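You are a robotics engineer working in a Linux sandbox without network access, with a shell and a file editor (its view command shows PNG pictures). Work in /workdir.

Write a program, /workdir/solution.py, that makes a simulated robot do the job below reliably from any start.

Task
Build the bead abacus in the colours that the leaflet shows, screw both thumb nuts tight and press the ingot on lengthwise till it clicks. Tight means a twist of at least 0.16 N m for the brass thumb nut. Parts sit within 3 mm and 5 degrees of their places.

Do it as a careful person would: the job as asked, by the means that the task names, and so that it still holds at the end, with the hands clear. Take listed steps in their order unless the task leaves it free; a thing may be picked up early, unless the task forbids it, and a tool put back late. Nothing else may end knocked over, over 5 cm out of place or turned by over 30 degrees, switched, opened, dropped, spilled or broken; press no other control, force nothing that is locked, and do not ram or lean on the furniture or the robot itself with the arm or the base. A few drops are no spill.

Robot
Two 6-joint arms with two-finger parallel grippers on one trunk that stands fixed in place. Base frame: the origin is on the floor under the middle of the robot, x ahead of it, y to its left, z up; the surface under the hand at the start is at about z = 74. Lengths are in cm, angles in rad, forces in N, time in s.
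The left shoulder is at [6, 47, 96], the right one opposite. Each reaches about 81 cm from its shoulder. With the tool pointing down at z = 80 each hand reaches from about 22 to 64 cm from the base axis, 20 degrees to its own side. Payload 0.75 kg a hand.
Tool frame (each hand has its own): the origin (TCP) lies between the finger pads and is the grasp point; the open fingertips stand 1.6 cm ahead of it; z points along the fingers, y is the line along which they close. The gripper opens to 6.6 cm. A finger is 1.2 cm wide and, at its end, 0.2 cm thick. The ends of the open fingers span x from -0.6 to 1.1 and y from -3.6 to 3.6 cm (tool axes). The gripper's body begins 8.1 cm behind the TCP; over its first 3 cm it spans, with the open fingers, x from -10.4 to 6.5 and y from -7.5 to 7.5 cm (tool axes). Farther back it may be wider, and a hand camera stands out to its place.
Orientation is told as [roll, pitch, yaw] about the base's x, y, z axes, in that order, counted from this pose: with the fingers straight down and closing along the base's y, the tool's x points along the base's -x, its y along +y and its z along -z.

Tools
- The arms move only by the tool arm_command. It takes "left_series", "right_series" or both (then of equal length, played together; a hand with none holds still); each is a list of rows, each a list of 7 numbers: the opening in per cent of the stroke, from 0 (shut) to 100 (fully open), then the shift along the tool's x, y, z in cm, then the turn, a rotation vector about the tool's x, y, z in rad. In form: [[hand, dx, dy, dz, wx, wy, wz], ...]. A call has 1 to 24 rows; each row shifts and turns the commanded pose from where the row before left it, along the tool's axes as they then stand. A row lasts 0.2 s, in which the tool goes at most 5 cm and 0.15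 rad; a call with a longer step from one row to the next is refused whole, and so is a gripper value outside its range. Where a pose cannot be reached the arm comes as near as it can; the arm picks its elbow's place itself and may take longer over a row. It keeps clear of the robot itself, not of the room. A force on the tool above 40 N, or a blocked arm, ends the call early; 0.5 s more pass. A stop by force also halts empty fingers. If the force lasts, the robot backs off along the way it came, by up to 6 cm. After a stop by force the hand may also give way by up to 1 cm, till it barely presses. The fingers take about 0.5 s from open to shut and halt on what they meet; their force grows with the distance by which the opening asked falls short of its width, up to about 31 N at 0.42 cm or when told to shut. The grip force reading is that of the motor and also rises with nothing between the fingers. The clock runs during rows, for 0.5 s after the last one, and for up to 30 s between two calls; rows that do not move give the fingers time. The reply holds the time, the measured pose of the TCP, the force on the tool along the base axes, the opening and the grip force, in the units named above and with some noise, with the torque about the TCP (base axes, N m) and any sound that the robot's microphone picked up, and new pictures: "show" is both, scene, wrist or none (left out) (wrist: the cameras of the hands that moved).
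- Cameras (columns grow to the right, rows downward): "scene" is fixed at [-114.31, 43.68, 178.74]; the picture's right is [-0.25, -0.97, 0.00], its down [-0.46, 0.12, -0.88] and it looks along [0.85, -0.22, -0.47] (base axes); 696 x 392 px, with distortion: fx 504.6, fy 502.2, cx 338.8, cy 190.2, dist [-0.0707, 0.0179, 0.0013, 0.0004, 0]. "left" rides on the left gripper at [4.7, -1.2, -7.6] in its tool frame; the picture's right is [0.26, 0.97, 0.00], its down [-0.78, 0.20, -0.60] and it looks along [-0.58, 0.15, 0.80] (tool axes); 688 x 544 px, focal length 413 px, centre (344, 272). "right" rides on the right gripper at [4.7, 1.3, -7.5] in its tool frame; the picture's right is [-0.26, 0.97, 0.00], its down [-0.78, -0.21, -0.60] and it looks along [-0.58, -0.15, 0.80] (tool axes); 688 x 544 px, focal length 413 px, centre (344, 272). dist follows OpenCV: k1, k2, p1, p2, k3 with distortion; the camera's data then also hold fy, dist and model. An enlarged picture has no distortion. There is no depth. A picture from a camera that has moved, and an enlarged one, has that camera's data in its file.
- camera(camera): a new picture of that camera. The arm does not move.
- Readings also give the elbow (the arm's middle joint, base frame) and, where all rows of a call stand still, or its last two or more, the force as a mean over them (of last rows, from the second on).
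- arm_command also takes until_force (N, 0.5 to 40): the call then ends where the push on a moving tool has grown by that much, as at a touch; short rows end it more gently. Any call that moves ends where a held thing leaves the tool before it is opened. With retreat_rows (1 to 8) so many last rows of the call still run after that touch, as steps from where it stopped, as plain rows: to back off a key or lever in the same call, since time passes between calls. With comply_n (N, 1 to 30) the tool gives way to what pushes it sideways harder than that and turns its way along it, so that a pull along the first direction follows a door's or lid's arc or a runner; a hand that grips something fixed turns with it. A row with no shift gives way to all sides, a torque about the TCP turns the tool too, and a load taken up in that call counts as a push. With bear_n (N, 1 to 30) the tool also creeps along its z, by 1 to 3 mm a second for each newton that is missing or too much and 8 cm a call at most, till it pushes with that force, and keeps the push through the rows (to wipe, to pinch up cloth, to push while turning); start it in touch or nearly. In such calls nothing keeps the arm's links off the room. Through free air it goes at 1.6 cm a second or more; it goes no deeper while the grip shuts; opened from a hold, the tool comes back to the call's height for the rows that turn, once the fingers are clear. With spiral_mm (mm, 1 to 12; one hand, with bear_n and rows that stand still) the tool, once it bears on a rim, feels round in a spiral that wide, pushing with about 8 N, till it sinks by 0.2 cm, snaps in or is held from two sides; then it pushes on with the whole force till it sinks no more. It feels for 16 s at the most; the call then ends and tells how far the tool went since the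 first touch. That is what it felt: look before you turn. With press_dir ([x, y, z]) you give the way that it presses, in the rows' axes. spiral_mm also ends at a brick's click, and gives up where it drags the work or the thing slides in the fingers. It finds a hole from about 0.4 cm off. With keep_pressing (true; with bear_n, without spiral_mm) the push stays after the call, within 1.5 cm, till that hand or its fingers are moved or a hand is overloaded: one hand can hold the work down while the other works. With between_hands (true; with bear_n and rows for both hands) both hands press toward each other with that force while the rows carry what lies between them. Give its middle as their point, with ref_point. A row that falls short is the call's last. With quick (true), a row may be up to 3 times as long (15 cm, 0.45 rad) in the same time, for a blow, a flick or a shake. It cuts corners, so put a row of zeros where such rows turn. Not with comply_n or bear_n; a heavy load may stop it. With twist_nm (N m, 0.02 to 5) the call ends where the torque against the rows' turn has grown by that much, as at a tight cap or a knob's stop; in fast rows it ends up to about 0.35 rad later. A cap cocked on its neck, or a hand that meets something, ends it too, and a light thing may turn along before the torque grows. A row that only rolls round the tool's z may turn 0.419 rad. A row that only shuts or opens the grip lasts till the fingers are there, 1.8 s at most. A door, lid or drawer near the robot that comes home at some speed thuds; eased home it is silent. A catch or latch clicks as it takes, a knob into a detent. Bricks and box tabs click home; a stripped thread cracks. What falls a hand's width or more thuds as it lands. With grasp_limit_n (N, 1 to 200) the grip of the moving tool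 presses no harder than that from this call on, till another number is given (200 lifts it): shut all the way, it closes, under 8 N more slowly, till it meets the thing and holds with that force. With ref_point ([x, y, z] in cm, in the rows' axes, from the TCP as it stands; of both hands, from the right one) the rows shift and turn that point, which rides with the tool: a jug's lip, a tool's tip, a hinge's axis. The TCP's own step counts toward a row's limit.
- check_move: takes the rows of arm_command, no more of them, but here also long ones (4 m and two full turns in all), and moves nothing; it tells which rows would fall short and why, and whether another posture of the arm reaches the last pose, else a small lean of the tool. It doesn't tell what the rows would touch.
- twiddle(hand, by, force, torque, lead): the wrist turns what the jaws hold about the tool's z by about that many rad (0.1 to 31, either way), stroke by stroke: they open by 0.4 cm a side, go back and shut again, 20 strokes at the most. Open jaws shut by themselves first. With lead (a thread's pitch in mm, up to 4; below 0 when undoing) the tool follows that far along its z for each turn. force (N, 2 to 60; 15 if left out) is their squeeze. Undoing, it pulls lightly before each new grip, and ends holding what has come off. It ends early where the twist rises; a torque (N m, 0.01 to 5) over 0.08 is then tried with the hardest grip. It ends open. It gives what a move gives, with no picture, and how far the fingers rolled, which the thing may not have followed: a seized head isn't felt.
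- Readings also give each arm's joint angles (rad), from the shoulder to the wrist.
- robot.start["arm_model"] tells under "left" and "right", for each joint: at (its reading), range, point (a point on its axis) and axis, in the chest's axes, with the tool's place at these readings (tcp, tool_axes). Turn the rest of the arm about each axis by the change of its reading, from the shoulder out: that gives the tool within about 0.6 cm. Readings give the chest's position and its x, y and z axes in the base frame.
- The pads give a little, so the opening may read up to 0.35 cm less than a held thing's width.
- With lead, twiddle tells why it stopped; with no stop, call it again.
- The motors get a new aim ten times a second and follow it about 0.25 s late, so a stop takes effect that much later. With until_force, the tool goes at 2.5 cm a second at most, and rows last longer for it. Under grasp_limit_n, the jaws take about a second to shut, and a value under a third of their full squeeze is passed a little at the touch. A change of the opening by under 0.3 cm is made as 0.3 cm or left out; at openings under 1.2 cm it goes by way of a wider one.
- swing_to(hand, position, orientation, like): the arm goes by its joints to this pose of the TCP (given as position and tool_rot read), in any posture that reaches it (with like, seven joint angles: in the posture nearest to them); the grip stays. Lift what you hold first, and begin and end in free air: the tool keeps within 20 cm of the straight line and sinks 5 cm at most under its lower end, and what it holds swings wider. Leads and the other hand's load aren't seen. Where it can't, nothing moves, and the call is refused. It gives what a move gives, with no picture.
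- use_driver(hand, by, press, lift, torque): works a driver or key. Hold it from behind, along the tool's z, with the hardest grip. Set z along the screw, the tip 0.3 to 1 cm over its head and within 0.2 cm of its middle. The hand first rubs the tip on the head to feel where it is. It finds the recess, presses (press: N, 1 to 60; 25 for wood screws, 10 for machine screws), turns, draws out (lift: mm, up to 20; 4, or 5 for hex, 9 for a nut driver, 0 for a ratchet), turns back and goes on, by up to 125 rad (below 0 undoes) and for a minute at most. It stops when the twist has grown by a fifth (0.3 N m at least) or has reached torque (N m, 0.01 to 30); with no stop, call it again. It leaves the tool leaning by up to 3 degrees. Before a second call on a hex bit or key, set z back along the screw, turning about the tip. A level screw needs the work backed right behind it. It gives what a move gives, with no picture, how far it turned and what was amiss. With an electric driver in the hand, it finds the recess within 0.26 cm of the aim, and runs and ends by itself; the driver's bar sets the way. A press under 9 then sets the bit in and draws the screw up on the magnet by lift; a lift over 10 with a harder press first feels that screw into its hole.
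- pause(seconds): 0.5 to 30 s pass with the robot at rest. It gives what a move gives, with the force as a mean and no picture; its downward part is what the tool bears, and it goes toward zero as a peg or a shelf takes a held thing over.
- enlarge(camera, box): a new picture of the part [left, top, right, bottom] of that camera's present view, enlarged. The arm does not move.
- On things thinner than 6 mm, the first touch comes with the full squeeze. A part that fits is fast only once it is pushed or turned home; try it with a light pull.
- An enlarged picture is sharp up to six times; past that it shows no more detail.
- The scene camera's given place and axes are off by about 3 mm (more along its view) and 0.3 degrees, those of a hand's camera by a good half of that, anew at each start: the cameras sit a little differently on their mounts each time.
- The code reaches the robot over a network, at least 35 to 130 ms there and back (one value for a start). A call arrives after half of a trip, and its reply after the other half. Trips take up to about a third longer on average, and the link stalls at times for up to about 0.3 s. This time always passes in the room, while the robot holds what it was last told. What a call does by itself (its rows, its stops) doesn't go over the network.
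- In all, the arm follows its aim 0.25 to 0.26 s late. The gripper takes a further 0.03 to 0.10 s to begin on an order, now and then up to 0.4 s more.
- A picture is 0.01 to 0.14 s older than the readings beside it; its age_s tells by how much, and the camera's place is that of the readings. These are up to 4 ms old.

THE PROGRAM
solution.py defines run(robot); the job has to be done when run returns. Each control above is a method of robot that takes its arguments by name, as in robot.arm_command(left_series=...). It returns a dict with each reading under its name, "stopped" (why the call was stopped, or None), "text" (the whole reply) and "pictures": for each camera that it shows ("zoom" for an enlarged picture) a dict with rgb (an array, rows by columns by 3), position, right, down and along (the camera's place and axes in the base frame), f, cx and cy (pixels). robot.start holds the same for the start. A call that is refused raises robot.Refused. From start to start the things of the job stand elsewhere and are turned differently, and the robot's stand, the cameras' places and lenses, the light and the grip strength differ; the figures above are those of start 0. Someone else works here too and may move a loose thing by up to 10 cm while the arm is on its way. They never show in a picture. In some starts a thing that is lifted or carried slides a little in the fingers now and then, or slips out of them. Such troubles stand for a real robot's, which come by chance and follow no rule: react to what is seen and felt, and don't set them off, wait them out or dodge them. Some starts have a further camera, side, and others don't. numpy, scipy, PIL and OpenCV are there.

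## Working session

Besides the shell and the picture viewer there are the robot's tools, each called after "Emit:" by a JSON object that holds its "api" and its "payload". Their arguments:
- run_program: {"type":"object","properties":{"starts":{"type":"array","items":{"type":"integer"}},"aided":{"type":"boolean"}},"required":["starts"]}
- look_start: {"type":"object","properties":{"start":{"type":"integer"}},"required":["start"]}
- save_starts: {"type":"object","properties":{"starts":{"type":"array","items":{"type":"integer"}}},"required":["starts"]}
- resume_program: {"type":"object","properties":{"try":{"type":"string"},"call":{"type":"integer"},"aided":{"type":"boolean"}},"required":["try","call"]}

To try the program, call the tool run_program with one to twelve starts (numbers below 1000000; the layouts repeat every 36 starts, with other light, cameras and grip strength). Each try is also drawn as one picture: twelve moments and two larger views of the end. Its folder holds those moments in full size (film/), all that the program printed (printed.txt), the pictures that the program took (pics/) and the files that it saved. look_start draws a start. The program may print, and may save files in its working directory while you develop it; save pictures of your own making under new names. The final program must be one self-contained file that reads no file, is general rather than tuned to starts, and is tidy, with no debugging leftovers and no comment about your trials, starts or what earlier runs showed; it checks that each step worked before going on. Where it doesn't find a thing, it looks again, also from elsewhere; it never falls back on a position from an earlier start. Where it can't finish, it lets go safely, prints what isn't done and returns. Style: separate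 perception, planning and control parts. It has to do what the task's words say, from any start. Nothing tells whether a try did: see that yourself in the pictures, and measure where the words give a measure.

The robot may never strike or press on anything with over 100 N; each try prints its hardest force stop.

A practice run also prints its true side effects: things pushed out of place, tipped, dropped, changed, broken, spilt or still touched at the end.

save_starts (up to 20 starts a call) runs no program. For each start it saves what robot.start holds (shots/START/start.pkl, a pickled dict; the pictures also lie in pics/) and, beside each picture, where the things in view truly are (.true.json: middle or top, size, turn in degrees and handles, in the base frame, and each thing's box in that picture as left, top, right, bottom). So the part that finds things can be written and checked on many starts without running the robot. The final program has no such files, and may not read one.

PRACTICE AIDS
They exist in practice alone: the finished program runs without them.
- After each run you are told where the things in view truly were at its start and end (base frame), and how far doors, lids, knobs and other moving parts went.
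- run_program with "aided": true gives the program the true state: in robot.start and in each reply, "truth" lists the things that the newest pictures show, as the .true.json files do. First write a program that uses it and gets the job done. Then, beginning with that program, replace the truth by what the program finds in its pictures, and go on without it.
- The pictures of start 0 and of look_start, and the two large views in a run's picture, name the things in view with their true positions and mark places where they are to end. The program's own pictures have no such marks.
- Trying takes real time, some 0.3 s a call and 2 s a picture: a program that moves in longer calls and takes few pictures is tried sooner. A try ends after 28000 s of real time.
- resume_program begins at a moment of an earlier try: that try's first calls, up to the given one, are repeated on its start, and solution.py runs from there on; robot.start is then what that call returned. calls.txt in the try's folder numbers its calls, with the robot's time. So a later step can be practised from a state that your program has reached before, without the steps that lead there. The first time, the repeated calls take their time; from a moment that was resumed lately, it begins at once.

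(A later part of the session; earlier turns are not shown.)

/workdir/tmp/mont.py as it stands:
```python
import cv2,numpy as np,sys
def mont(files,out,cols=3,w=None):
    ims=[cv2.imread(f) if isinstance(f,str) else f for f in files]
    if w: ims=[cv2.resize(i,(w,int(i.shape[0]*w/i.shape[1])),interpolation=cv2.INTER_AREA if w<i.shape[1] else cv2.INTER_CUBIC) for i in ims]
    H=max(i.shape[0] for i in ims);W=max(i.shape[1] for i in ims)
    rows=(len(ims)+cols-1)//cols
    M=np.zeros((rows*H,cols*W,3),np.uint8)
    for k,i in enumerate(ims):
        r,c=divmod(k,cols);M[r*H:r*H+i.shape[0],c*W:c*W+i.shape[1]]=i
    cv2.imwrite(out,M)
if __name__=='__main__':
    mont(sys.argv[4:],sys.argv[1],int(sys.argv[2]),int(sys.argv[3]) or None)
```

View /workdir/tmp/m1.png

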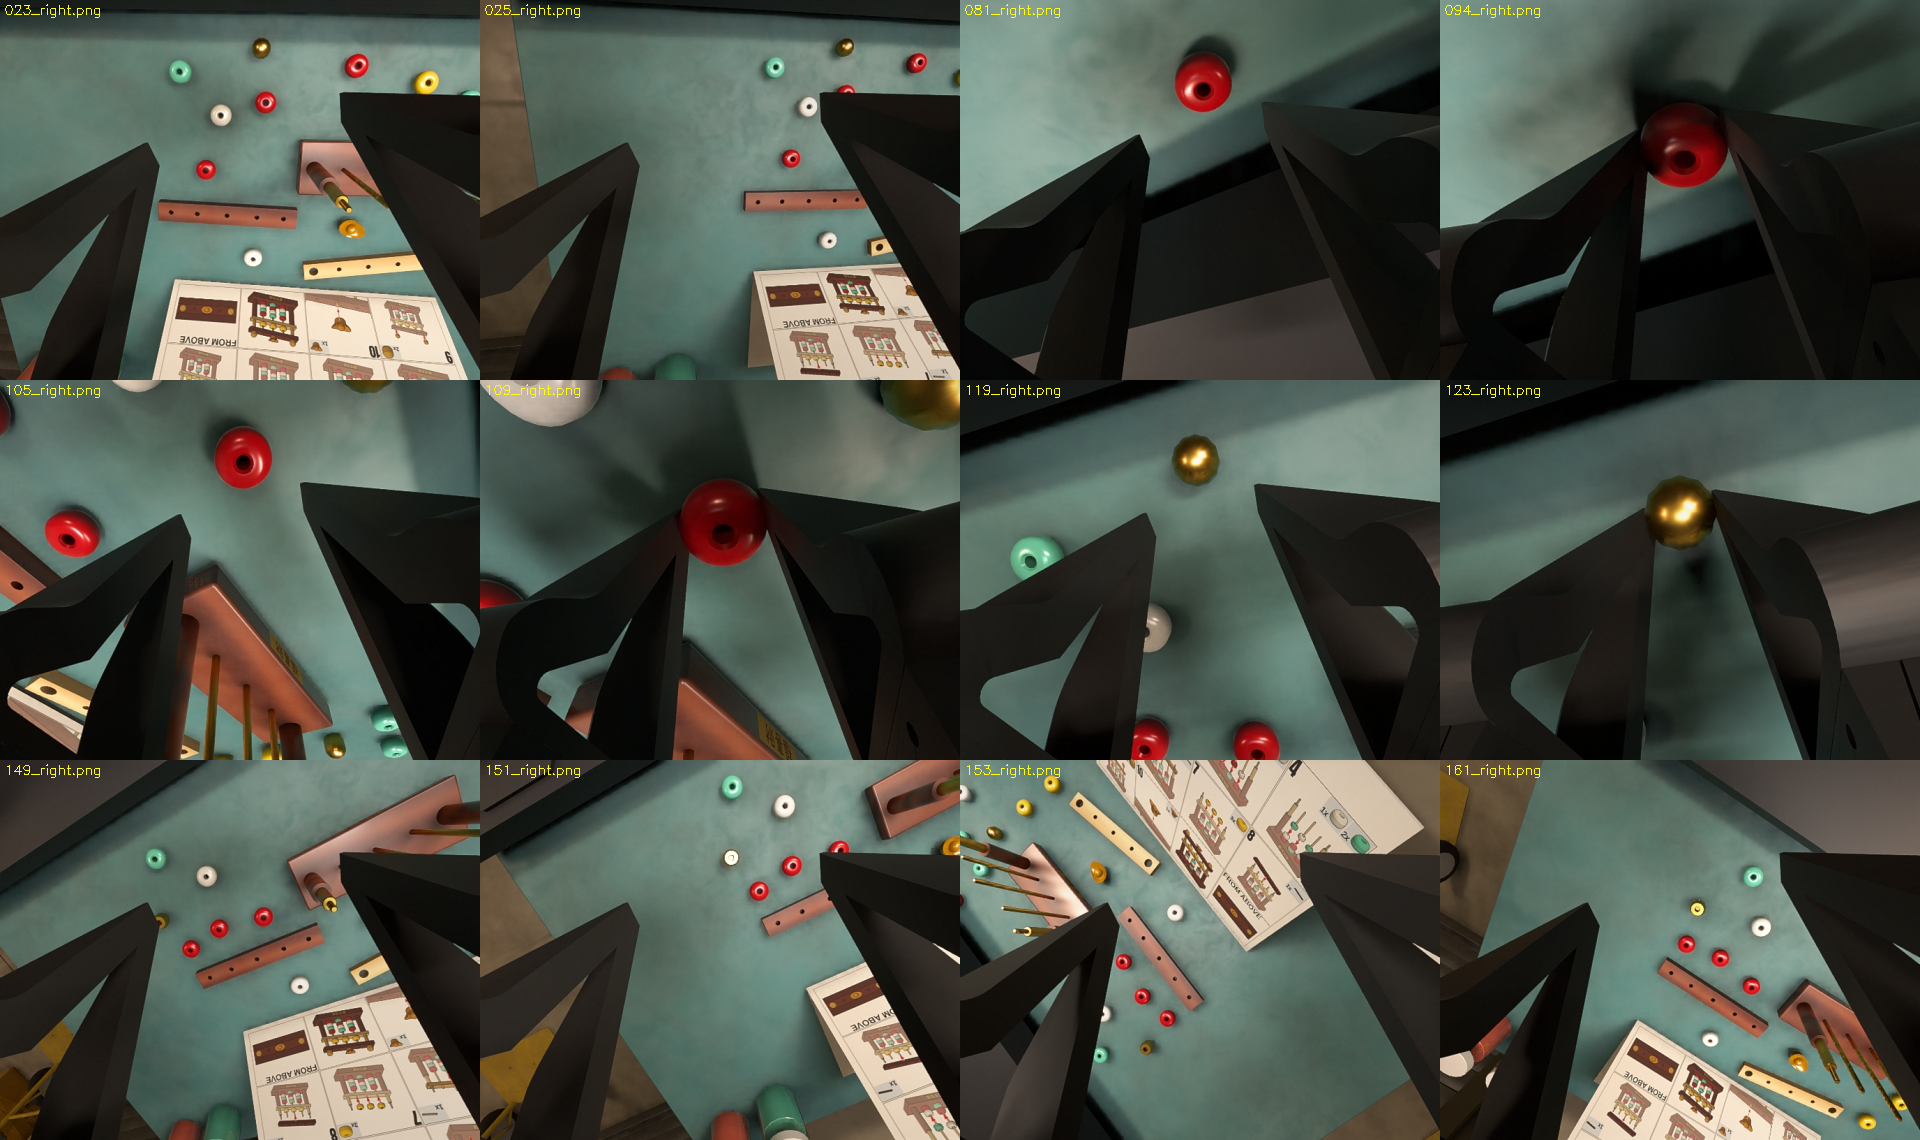

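```bash
cd /workdir && cat src/d_view.py; sed -n 1,128p src/b_geometry.py; nproc; ls runs | wc -l; ls shots | wc -l
```

```text
# ---------------------------------------------------------------- perception: pictures


def camera_frame(picture):
    left, _, right = np.linalg.svd(np.stack([picture[k] for k in ("right", "down", "along")], 1))
    return pose(picture["position"], left @ right)


class Camera:
    """The lens that took a picture, set in a given pose."""

    def __init__(self, picture, frame, blockers=()):
        self.focal = picture["f"]
        self.centre = np.array([picture["cx"], picture["cy"]]) - 0.5
        self.size = np.array(picture["rgb"].shape[1::-1])
        self.frame = frame
        self.blockers = list(blockers)      # (shape, pose) of what stands in the way

    @property
    def eye(self):
        return self.frame[:3, 3]

    def project(self, points):
        local = (points - self.eye) @ self.frame[:3, :3]
        return local[..., :2] / np.maximum(local[..., 2:], 0.5) * self.focal + self.centre

    def inside(self, pixels, border=1):
        return ((pixels >= border) & (pixels < self.size - 1 - border)).all(-1)

    def hidden(self, points, bodies, margin=0.1):
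        result = np.zeros(len(points), bool)
        for shape, T in bodies:
            back = inv(T)
            eye, local = apply(back, self.eye), apply(back, points)
            for solid in shape.solids:
                result |= solid.hides(eye, local, margin)
        return result

    def silhouette(self, bodies, grow=0):
        """The pixels that these bodies take up, grown or shrunk by so many."""
        mask = np.zeros(self.size[::-1], np.uint8)
        for shape, T in bodies:
            for solid in shape.solids:
                corners = self.project(apply(T, solid.corners)).round().astype(np.int32)
                cv2.fillConvexPoly(mask, cv2.convexHull(corners), 1)
        change = cv2.dilate if grow > 0 else cv2.erode
        return change(mask, np.ones((2 * abs(grow) + 1,) * 2, np.uint8)) > 0


class View(Camera):
    """A picture with the pose of the camera that took it."""

    def __init__(self, picture, frame, blockers=()):
        super().__init__(picture, frame, blockers)
        self.rgb = cv2.GaussianBlur(picture["rgb"].astype(np.float32), (0, 0), 0.8)

    def sample(self, image, pixels):
        """Image values at a two-dimensional array of pixel positions."""
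        return cv2.remap(image, pixels.astype(np.float32), None, cv2.INTER_LINEAR,
                         borderMode=cv2.BORDER_REPLICATE)

    @cached_property
    def open(self):
        return ~self.silhouette(self.blockers, 6)

    @cached_property
    def tint(self):
        """Log red over green, blue over green, and green, less those of the table nearby."""
        red, green, blue = np.moveaxis(np.log(self.rgb + 4), -1, 0)
        colour = np.dstack([red - green, blue - green, green])
        coarse, usable = np.ascontiguousarray(colour[4::8, 4::8]), self.open[4::8, 4::8]
        teal = usable & (coarse[..., 0] < -0.1) & (coarse[..., 2] > 3.3)
        table = np.median(coarse[teal], 0) if teal.sum() > 30 else np.float32([-0.24, -0.05, 4.7])
        for blur, tolerance in ((8, [0.15, 0.1, 0.6]), (3, [0.1, 0.07, 0.3])):
            weight = (usable & (np.abs(coarse - table) < tolerance).all(-1)).astype(np.float32)
            table = ((cv2.GaussianBlur(coarse * weight[..., None], (0, 0), blur) + 0.02 * table)
                     / (cv2.GaussianBlur(weight, (0, 0), blur)[..., None] + 0.02))
        return (colour - cv2.resize(table, tuple(self.size))).astype(np.float16)

    @cached_property
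    def bare(self):
        """The pixels that show nothing but table, in light or in shadow."""
        tint = np.maximum(self.tint, [-np.inf, -np.inf, 0]).astype(np.float32)
        return norm(tint / np.float32([0.12, 0.1, 0.27]), axis=-1) < 1.15


def trace(view, corners, spacing):
    """Evenly spaced points on a closed line, with the line's normals in the picture."""
    pixels = view.project(corners)
    step = np.roll(pixels, -1, 0) - pixels
    length = norm(step, axis=1) + 1e-9
    reach = np.append(0, np.cumsum(length))
    count = int(np.clip(reach[-1] / spacing, 12, 400))
    along = (np.arange(count) + 0.5) * reach[-1] / count
    k = np.searchsorted(reach, along) - 1
    share = (along - reach[k]) / length[k]
    depth = np.maximum((corners - view.eye) @ view.frame[:3, 2], 0.5)
    share = share * depth[k] / (share * depth[k] + (1 - share) * np.roll(depth, -1)[k])
    points = corners[k] + share[:, None] * (np.roll(corners, -1, 0) - corners)[k]
    return points, (step[:, ::-1] * [1, -1] / length[:, None])[k]


def visible_edges(view, shape, T, blockers=(), spacing=4):
    """Points on the edges of a shape that the view should show, and their normals."""
    lines = [(apply(T, rim), None) for rim in shape.rims]
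    for solid in shape.solids:
        corners = apply(T, solid.corners)
        hull = cv2.convexHull(view.project(corners).astype(np.float32), returnPoints=False)
        lines.append((corners[hull.ravel()], solid))
    traces = [trace(view, corners, spacing) for corners, _ in lines]
    points, normals = (np.vstack(column) for column in zip(*traces))
    owner = np.concatenate([[i] * len(t[0]) for i, t in enumerate(traces)])
    keep = view.inside(view.project(points), 4)
    points, normals, owner = points[keep], normals[keep], owner[keep]
    hidden = view.hidden(points, view.blockers + list(blockers))
    back = inv(T)
    eye, local = apply(back, view.eye), apply(back, points)
    for i, (_, solid) in enumerate(lines):
        if solid is not None and len(shape.solids) > 1:
            hidden |= (owner != i) & solid.hides(eye, local)
    return points[~hidden], normals[~hidden]


def find_edges(view, pixels, normals, spread):
    """Along each normal: how far off the likeliest edge lies, and its contrast."""
    offsets = np.arange(-np.ceil(2.5 * spread) - 1.5, np.ceil(2.5 * spread) + 1.6, 0.5)
    places = pixels[:, None] + normals[:, None] * offsets[:, None]
    side = normals[:, None, ::-1] * [1, -1]
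    profile = sum(view.sample(view.rgb, places + shift * side) for shift in (-1.5, 0, 1.5)) / 3
    step = profile[:, 2:] - profile[:, :-2]
    step -= 0.5 * step.mean(-1, keepdims=True)
    contrast = norm(step, axis=-1) / (profile.mean((1, 2))[:, None] + 25)
    before, peak, after = contrast[:, :-2], contrast[:, 1:-1], contrast[:, 2:]
    offsets = offsets[2:-2]
    peak = peak * ((peak >= before) & (peak >= after))
    best = (np.sqrt(peak) * np.exp(-0.25 * (offsets / spread) ** 2)).argmax(1)
    before, peak, after = (a[np.arange(len(best)), best] for a in (before, peak, after))
    bend = np.minimum(before - 2 * peak + after, -1e-6)
    return offsets[best] + np.clip(0.25 * (before - after) / bend, -0.25, 0.25), peak


@dataclass
class Fit:
    pose: np.ndarray
    support: float = 0.0        # share of the expected edges that were found in place
    count: int = 0              # how many edge points were in view


def fit_pose(view, shape, expected, freedom, start=None, blockers=(), spread=5.0, axes=np.eye(3)):
    """Moves a shape till its edges lie on those of the picture.

    `freedom` gives the likely error of `expected`: three shifts and three turns, along `axes`.
    """
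    T = expected if start is None else start
    axes = np.kron(np.eye(2), axes)
    stiffness = axes / np.maximum(freedom, 1e-4) ** 2 @ axes.T
    for spread in np.append(np.geomspace(max(spread, 1.2), 1.2, 5), [1.0, 1.0]):
        points, normals = visible_edges(view, shape, T, blockers)
        if len(points) < 10:
            return Fit(T)
        pixels = view.project(points)
        miss, contrast = find_edges(view, pixels, normals, spread)
        arm = points - T[:3, 3]
        motions = [np.broadcast_to(axis, arm.shape) for axis in np.eye(3)]
        motions += [np.cross(axis, arm) for axis in np.eye(3)]
        slope = np.stack([((view.project(points + 1e-4 * motion) - pixels) * normals).sum(1) / 1e-4
                          for motion in motions], 1)
        drift = np.append(T[:3, 3] - expected[:3, 3],
                          rotation_vector(T[:3, :3] @ expected[:3, :3].T))
        trust = 0.3 * contrast**2 / (contrast**2 + 0.04**2)
        step = np.zeros(6)
        for _ in range(4):
            weight = trust / (1 + ((miss - slope @ step) / spread) ** 2) ** 2
            step = np.linalg.solve((slope.T * weight) @ slope + stiffness,
                                   (slope.T * weight) @ miss - stiffness @ drift)
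        T = pose(T[:3, 3] + step[:3], rotation(step[3:]) @ T[:3, :3])
    found = (np.abs(miss - slope @ step) < 1.3) & (contrast > 0.03)
    return Fit(T, found.mean(), len(found))
# ---------------------------------------------------------------- geometry

DOWN = np.diag([-1.0, 1.0, -1.0])       # tool axes with the fingers straight down
UP = np.array([0.0, 0.0, 1.0])


def rotation(vector):
    return cv2.Rodrigues(np.asarray(vector, float))[0]


def rotation_vector(matrix):
    return Rotation.from_matrix(matrix).as_rotvec()


def about(axis, angle):
    """Rotations about the x, y or z axis (0, 1, 2); takes an array of angles too."""
    angle = np.asarray(angle, float)
    i, j = (axis + 1) % 3, (axis + 2) % 3
    R = np.zeros(angle.shape + (3, 3))
    R[..., axis, axis] = 1
    R[..., i, i] = R[..., j, j] = np.cos(angle)
    R[..., j, i] = np.sin(angle)
    R[..., i, j] = -np.sin(angle)
    return R


def pose(position=(0, 0, 0), R=np.eye(3)):
    position, R = np.asarray(position, float), np.asarray(R, float)
    T = np.zeros(np.broadcast_shapes(position.shape[:-1], R.shape[:-2]) + (4, 4))
    T[..., :3, :3], T[..., :3, 3], T[..., 3, 3] = R, position, 1
    return T


def upright(x, y, z, yaw=0.0):
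    return pose([x, y, z], about(2, yaw))


def shifted(T, shift):
    return pose(T[..., :3, 3] + shift, T[..., :3, :3])


def apply(T, points):
    return np.asarray(points, float) @ np.swapaxes(T[..., :3, :3], -1, -2) + (
        T[:3, 3] if T.ndim == 2 else T[..., None, :3, 3])


def yaw_of(T):
    return np.arctan2(T[1, 0], T[0, 0])


def lean_of(T):
    """Angle between a frame's z axis and the vertical, whichever way up."""
    return np.arccos(min(abs(T[2, 2]), 1.0))


def wrap(angle, period=2 * np.pi):
    return (angle + period / 2) % period - period / 2


def grid(*axes):
    return np.stack(np.meshgrid(*axes, indexing="ij"), -1).reshape(-1, len(axes))


def outline_gap(xy, T, size, corner=0.0):
    """Distance of points outside (positive) or inside a rectangle with rounded corners."""
    local = np.abs((xy - T[:2, 3]) @ T[:2, :2]) - np.divide(size[:2], 2) + corner
    return norm(np.maximum(local, 0), axis=-1) + np.minimum(local.max(-1), 0) - corner


def tool_axes(heading, tilt=0.0, roll=0.0):
    """Fingers down, their tips swung out towards `heading` by `tilt`, then rolled."""
    return about(2, heading) @ about(1, -np.asarray(tilt)) @ DOWN @ about(2, roll)


class Kinematics:
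    """Closed-form model of one arm: waist, shoulder, elbow and a three-joint wrist."""
    UPPER = np.array([5.955, 0.0, 30.0])
    FOREARM = 30.0
    HAND = 19.975
    JOINTS = [0, 1, 3, 4, 5, 6]         # the readings hold one unused entry
    MARGIN = np.array([0.15, 0.03, 0.15, 0.15, 0.15, 0.15])

    def __init__(self, start, side):
        model = start["arm_model"][side]
        self.shoulder = np.add(start["chest position"], model["point"][1])
        mirror = np.sign(model["axis"][0][2])
        self.signs = np.array([mirror, 1, 1, mirror, 1, mirror])
        self.low, self.high = np.array(model["range"])[self.JOINTS].T

    def links(self, q):
        """Elbow position, wrist position and tool pose."""
        a = np.moveaxis(q * self.signs, -1, 0)
        R = about(2, a[0]) @ about(1, a[1])
        elbow = self.shoulder + R @ self.UPPER
        R = R @ about(1, a[2])
        wrist = elbow + R[..., 2] * self.FOREARM
        R = R @ about(2, a[3]) @ about(1, a[4]) @ about(2, a[5])
        return elbow, wrist, pose(wrist + R[..., 2] * self.HAND, R)

    def forward(self, q):
        return self.links(q)[2]

    def inverse(self, T):
        """Joint angles with the elbow up and the wrist bent down; NaN out of reach."""
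        d = T[..., :3, 3] - self.HAND * T[..., :3, 2] - self.shoulder
        span, upper, fore = np.linalg.norm(d, axis=-1), np.linalg.norm(self.UPPER), self.FOREARM
        with np.errstate(invalid="ignore"):
            line = np.arccos(d[..., 2] / span)
            first = line - np.arccos((upper**2 + span**2 - fore**2) / (2 * upper * span))
            second = line + np.arccos((fore**2 + span**2 - upper**2) / (2 * fore * span))
        waist = np.arctan2(d[..., 1], d[..., 0])
        lift = first - np.arctan2(self.UPPER[0], self.UPPER[2])
        M = np.swapaxes(about(2, waist) @ about(1, second), -1, -2) @ T[..., :3, :3]
        return self.signs * np.stack([
            waist, lift, second - lift, np.arctan2(M[..., 1, 2], M[..., 0, 2]),
            np.arccos(np.clip(M[..., 2, 2], -1, 1)), np.arctan2(M[..., 2, 1], -M[..., 2, 0])], -1)

    def jacobian(self, q, point=(0, 0, 0)):
        """Shift of a point of the tool (cm) and turn of the tool (rad) per rad of each joint."""
        step = 1e-5
        T, moved = self.forward(q), self.forward(q + step * np.eye(6))
        shift = (moved - T)[:, :3] @ np.append(point, 1)
        return np.hstack([shift, rotation_vector(moved[:, :3, :3] @ T[:3, :3].T)]).T / step

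    def comfortable(self, q):
        """Well inside the joint ranges, with the elbow and the wrist not stretched out."""
        inside = ((q > self.low + self.MARGIN) & (q < self.high - self.MARGIN)).all(-1)
        return inside & (q[..., 2] > 0.55) & (q[..., 4] > 0.2) & (np.abs(q[..., 3]) < 1.3)
2
169
80
```

```bash
cd /workdir && python3 - <<'E'
import cv2,numpy as np
P='runs/042_start959788/pics/'
ims=[]
for n,(x,y) in {'119':(338,115),'123':(345,190),'600':(337,128),'604':(345,215),'1319':(345,215),'1315':(337,128)}.items():
    im=cv2.imread(P+n+'_right.png')[y-85:y+85,x-85:x+85]
    im=np.clip(255*(im/255.)**0.6,0,255).astype(np.uint8)
    ims.append(cv2.resize(im,(510,510),interpolation=cv2.INTER_CUBIC))
cv2.imwrite('tmp/m1.png',np.vstack([np.hstack(ims[:3]),np.hstack(ims[3:])]))
E
cat runs/042_start795638/printed.txt; cat runs/042_start303419/printed.txt; cat dev/load.py dev/tap.py | head -120
```

```text
Setback: the white part isn't where it was
A nut is tight at 0.210 N m after 6.19 turns.
Setback: a part slipped out of the left hand
A nut is tight at 0.210 N m after 6.26 turns.
The ingot has clicked.
The abacus is built.
Setback: a part slipped out of the left hand
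A nut is tight at 0.210 N m after 6.15 turns.
Setback: a part slipped out of the right hand
A nut is tight at 0.210 N m after 6.21 turns.
The ingot has clicked.
The abacus is built.
import glob,types,sys,pickle,numpy as np
np.set_printoptions(precision=2,suppress=True,linewidth=170)
def source(): return '\n\n'.join(open(f).read() for f in sorted(glob.glob('/workdir/src/*.py')))
def load(g=None,files=None):
    m=types.ModuleType('sol'); sys.modules['sol']=m
    for f in files or sorted(glob.glob('/workdir/src/*.py')): exec(compile(open(f).read(),f,'exec'),m.__dict__)
    if g is not None: g.update({k:v for k,v in m.__dict__.items() if not k.startswith('__')})
    return m
sys.path.insert(0,'/workdir/tmp')
from mont import mont
import cv2
def overlay(S,view,items,gamma=.65,crop=None,scale=1,text=''):
    im=(255*(np.clip(view.rgb,0,255)/255)**gamma).astype(np.uint8)[...,::-1].copy(); o=np.zeros(2)
    if crop is not None:
        c,r=crop; M=np.array([[scale,0,r*scale-c[0]*scale],[0,scale,r*scale-c[1]*scale]],float); im=cv2.warpAffine(im,M,(int(2*r*scale),int(2*r*scale)),flags=cv2.INTER_CUBIC); o=M[:,2]
    elif scale!=1: im=cv2.warpAffine(im,np.array([[scale,0,0],[0,scale,0.]]),tuple((view.size*scale).astype(int)))
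    for it in items:
        P,N=S.visible_edges(view,it[0],it[1],it[2] if len(it)>2 else ())
        if not len(P): continue
        uv=view.project(P); m,c=S.find_edges(view,uv,N,1.)
        for p,ok in zip(uv*scale+o,(abs(m)<1.3)&(c>.03)): cv2.circle(im,tuple(np.round(p*8).astype(int)),6,(255,80,0) if ok else (255,0,255),-1,cv2.LINE_AA,3)
    cv2.putText(im,text,(3,14),0,.5,(255,255,255),1); return im
def shapefit(S,make,x0,cases,sig=None,iters=6,sp0=3):
    """cases: (view,T,freedom,blockers,args); alternates pose fits with shape steps (joint GN via Schur)"""
    x=np.array(x0,float); x0=x.copy(); Ts=[c[1] for c in cases]; sig=np.full(len(x),.2) if sig is None else np.array(sig)
    for it in range(iters):
        H=np.diag(1/sig**2); g=-(x-x0)/sig**2; sp=max(1,sp0*.6**it); sup=[]
        for i,(v,T0,fr,bl,args) in enumerate(cases):
            sh=make(*args,*x); f=S.fit_pose(v,sh,T0,fr,start=Ts[i],blockers=bl,spread=sp); T=Ts[i]=f.pose; sup.append(f.support)
            P,N=S.visible_edges(v,sh,T,bl); uv=v.project(P); m,c=S.find_edges(v,uv,N,sp); w=.3*c**2/(c**2+.04**2)/(1+(m/sp)**2)**2
            def verts(s): return np.vstack([q.corners for q in s.solids]+list(s.rims))
            V=S.apply(T,verts(sh)); segs=[]; o=0
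            for r in [q.corners for q in sh.solids]:
                h=cv2.convexHull(v.project(V[o:o+len(r)]).astype(np.float32),returnPoints=False).ravel()+o; segs+=list(zip(h,np.roll(h,-1))); o+=len(r)
            for r in sh.rims: h=np.arange(len(r))+o; segs+=list(zip(h,np.roll(h,-1))); o+=len(r)
            a,b=np.array(segs).T; D=V[b]-V[a]; t=np.clip(((P[:,None]-V[a])*D).sum(-1)/((D*D).sum(-1)+1e-12),0,1); k=np.linalg.norm(V[a]+t[...,None]*D-P[:,None],axis=-1).argmin(1); t=t[np.arange(len(P)),k][:,None]; a,b=a[k],b[k]
            Js=[]
            for j in range(len(x)):
                y=x.copy(); y[j]+=1e-3; dV=S.apply(T,verts(make(*args,*y)))-V; Js.append(((v.project(P+dV[a]*(1-t)+dV[b]*t)-uv)*N).sum(1)/1e-3)
            arm=P-T[:3,3]; Jp=np.stack([((v.project(P+1e-4*mo)-uv)*N).sum(1)/1e-4 for mo in [np.broadcast_to(e,arm.shape) for e in np.eye(3)]+[np.cross(e,arm) for e in np.eye(3)]],1); Js=np.stack(Js,1)
            st=1/np.maximum(fr,1e-4)**2; dr=np.r_[T[:3,3]-T0[:3,3],S.rotation_vector(T[:3,:3]@T0[:3,:3].T)]
            A=(Jp.T*w)@Jp+np.diag(st); B=(Jp.T*w)@Js; gp=(Jp.T*w)@m-st*dr
            H+=(Js.T*w)@Js-B.T@np.linalg.solve(A,B); g+=(Js.T*w)@m-B.T@np.linalg.solve(A,gp)
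        x+=np.linalg.solve(H,g)
    print('shape',np.round(x,3).tolist(),'sd',np.round(np.sqrt(np.diag(np.linalg.inv(H))),3).tolist(),'support %.2f'%np.mean(sup)); return x,Ts
MOUNT={'left':([4.712,-1.226,-7.635],[-.5438,-.4184,1.264]),'right':([4.701,1.2635,-7.494],[-.4482,-.5825,1.7589])}
def draw_scene(S,sc,views=None,scale=1.5):
    P=S.Plan; im=np.full(P.XY.shape[:2]+(3,),60,np.uint8); im[sc.to_edge>0]=(130,120,80)
    if views:
        pts=np.dstack([P.XY,np.full(P.XY.shape[:2],sc.table+.9)]); acc=0; n=0
        for v in views:
            px=v.project(pts); ok=(v.inside(px)&(v.sample(np.uint8(v.open),px)>0))*(v.eye[2]-sc.table)**4/np.linalg.norm(pts-v.eye,axis=-1)**4; acc=acc+v.sample(v.rgb,px)*ok[...,None]; n=n+ok
        im=(acc/(n[...,None]+1e-9)).astype(np.uint8)[...,::-1].copy(); im[sc.to_edge==0]//=2
    for h,c in ((3.,(255,0,255)),(14.,(0,0,255))): im[sc.to_clutter[h]==0]=c
    im=cv2.resize(im[::-1,::-1],None,fx=scale,fy=scale); H,W=P.XY.shape[:2]
    px=lambda p:np.round(np.stack([W-.5-(p[...,1]+72)/P.CELL,H-.5-(p[...,0]-10)/P.CELL],-1)*scale).astype(np.int32)
    for p in sc.parts+[sc.foot]:
        cv2.polylines(im,[px(S.apply(p.pose,S.rectangle(*S.SIZE[p.kind])))],True,(255,255,255),1); cv2.putText(im,p.kind[:2],tuple(int(a) for a in px(p.xy)+[7,-5]),0,.4,(0,255,255))
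    cv2.polylines(im,[px(S.apply(sc.leaflet,S.SHEET_CORNERS))],True,(0,255,0),1); return im
"""dev only: logs every call; can replay a logged try first"""
import pickle,cv2,os,numpy as np,time
class Refused(Exception): pass
def read(d):
    L=[]
    with open(d+'/log.pkl','rb') as f:
        try:
            while True: L.append(pickle.load(f))
        except (EOFError,pickle.UnpicklingError): pass
    return L
def fill(r):
    r=dict(r); r['pictures']={c:dict(p,rgb=cv2.imread(p['file'])[...,::-1].copy()) for c,p in r['pictures'].items()}; return r
class End(BaseException): pass
class Tap:
    def __init__(s,robot,replay=None,upto=10**9,log=True):
        s.robot=robot; s.n=0; s.Refused=robot.Refused if robot else Refused; s.old=read(replay)[:upto+1] if replay else []; s.f=open('log.pkl','wb') if log else None; s.last=None; s.diverged=None
        s.start=s._do('start',{})
    def _do(s,name,k):
        if s.n<len(s.old):
            e=s.old[s.n]
            if e[0]!=name: raise End(f'replay diverged at {s.n}: {e[0]} vs {name}')
            r=e[2] if isinstance(e[2],str) else fill(e[2])
        elif s.robot is None: raise End('log ended')
        else:
            try: r=s.robot.start if name=='start' else getattr(s.robot,name)(**k)
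            except s.Refused as x: r=str(x)
            d=r
            if not isinstance(r,str):
                d=dict(r); d['pictures']={}
                for c,p in r['pictures'].items():
                    fn=os.path.abspath(f'im{s.n:04d}_{c}.png'); cv2.imwrite(fn,p['rgb'][...,::-1],[cv2.IMWRITE_PNG_COMPRESSION,1]); d['pictures'][c]={**{a:b for a,b in p.items() if a!='rgb'},'file':fn}
            e=(name,k,d)
        if s.f: pickle.dump(e,s.f); s.f.flush()
        s.n+=1; s.last=r
        if isinstance(r,str): raise s.Refused(r)
        return r
    def __getattr__(s,name): return lambda **k:s._do(name,k)
```

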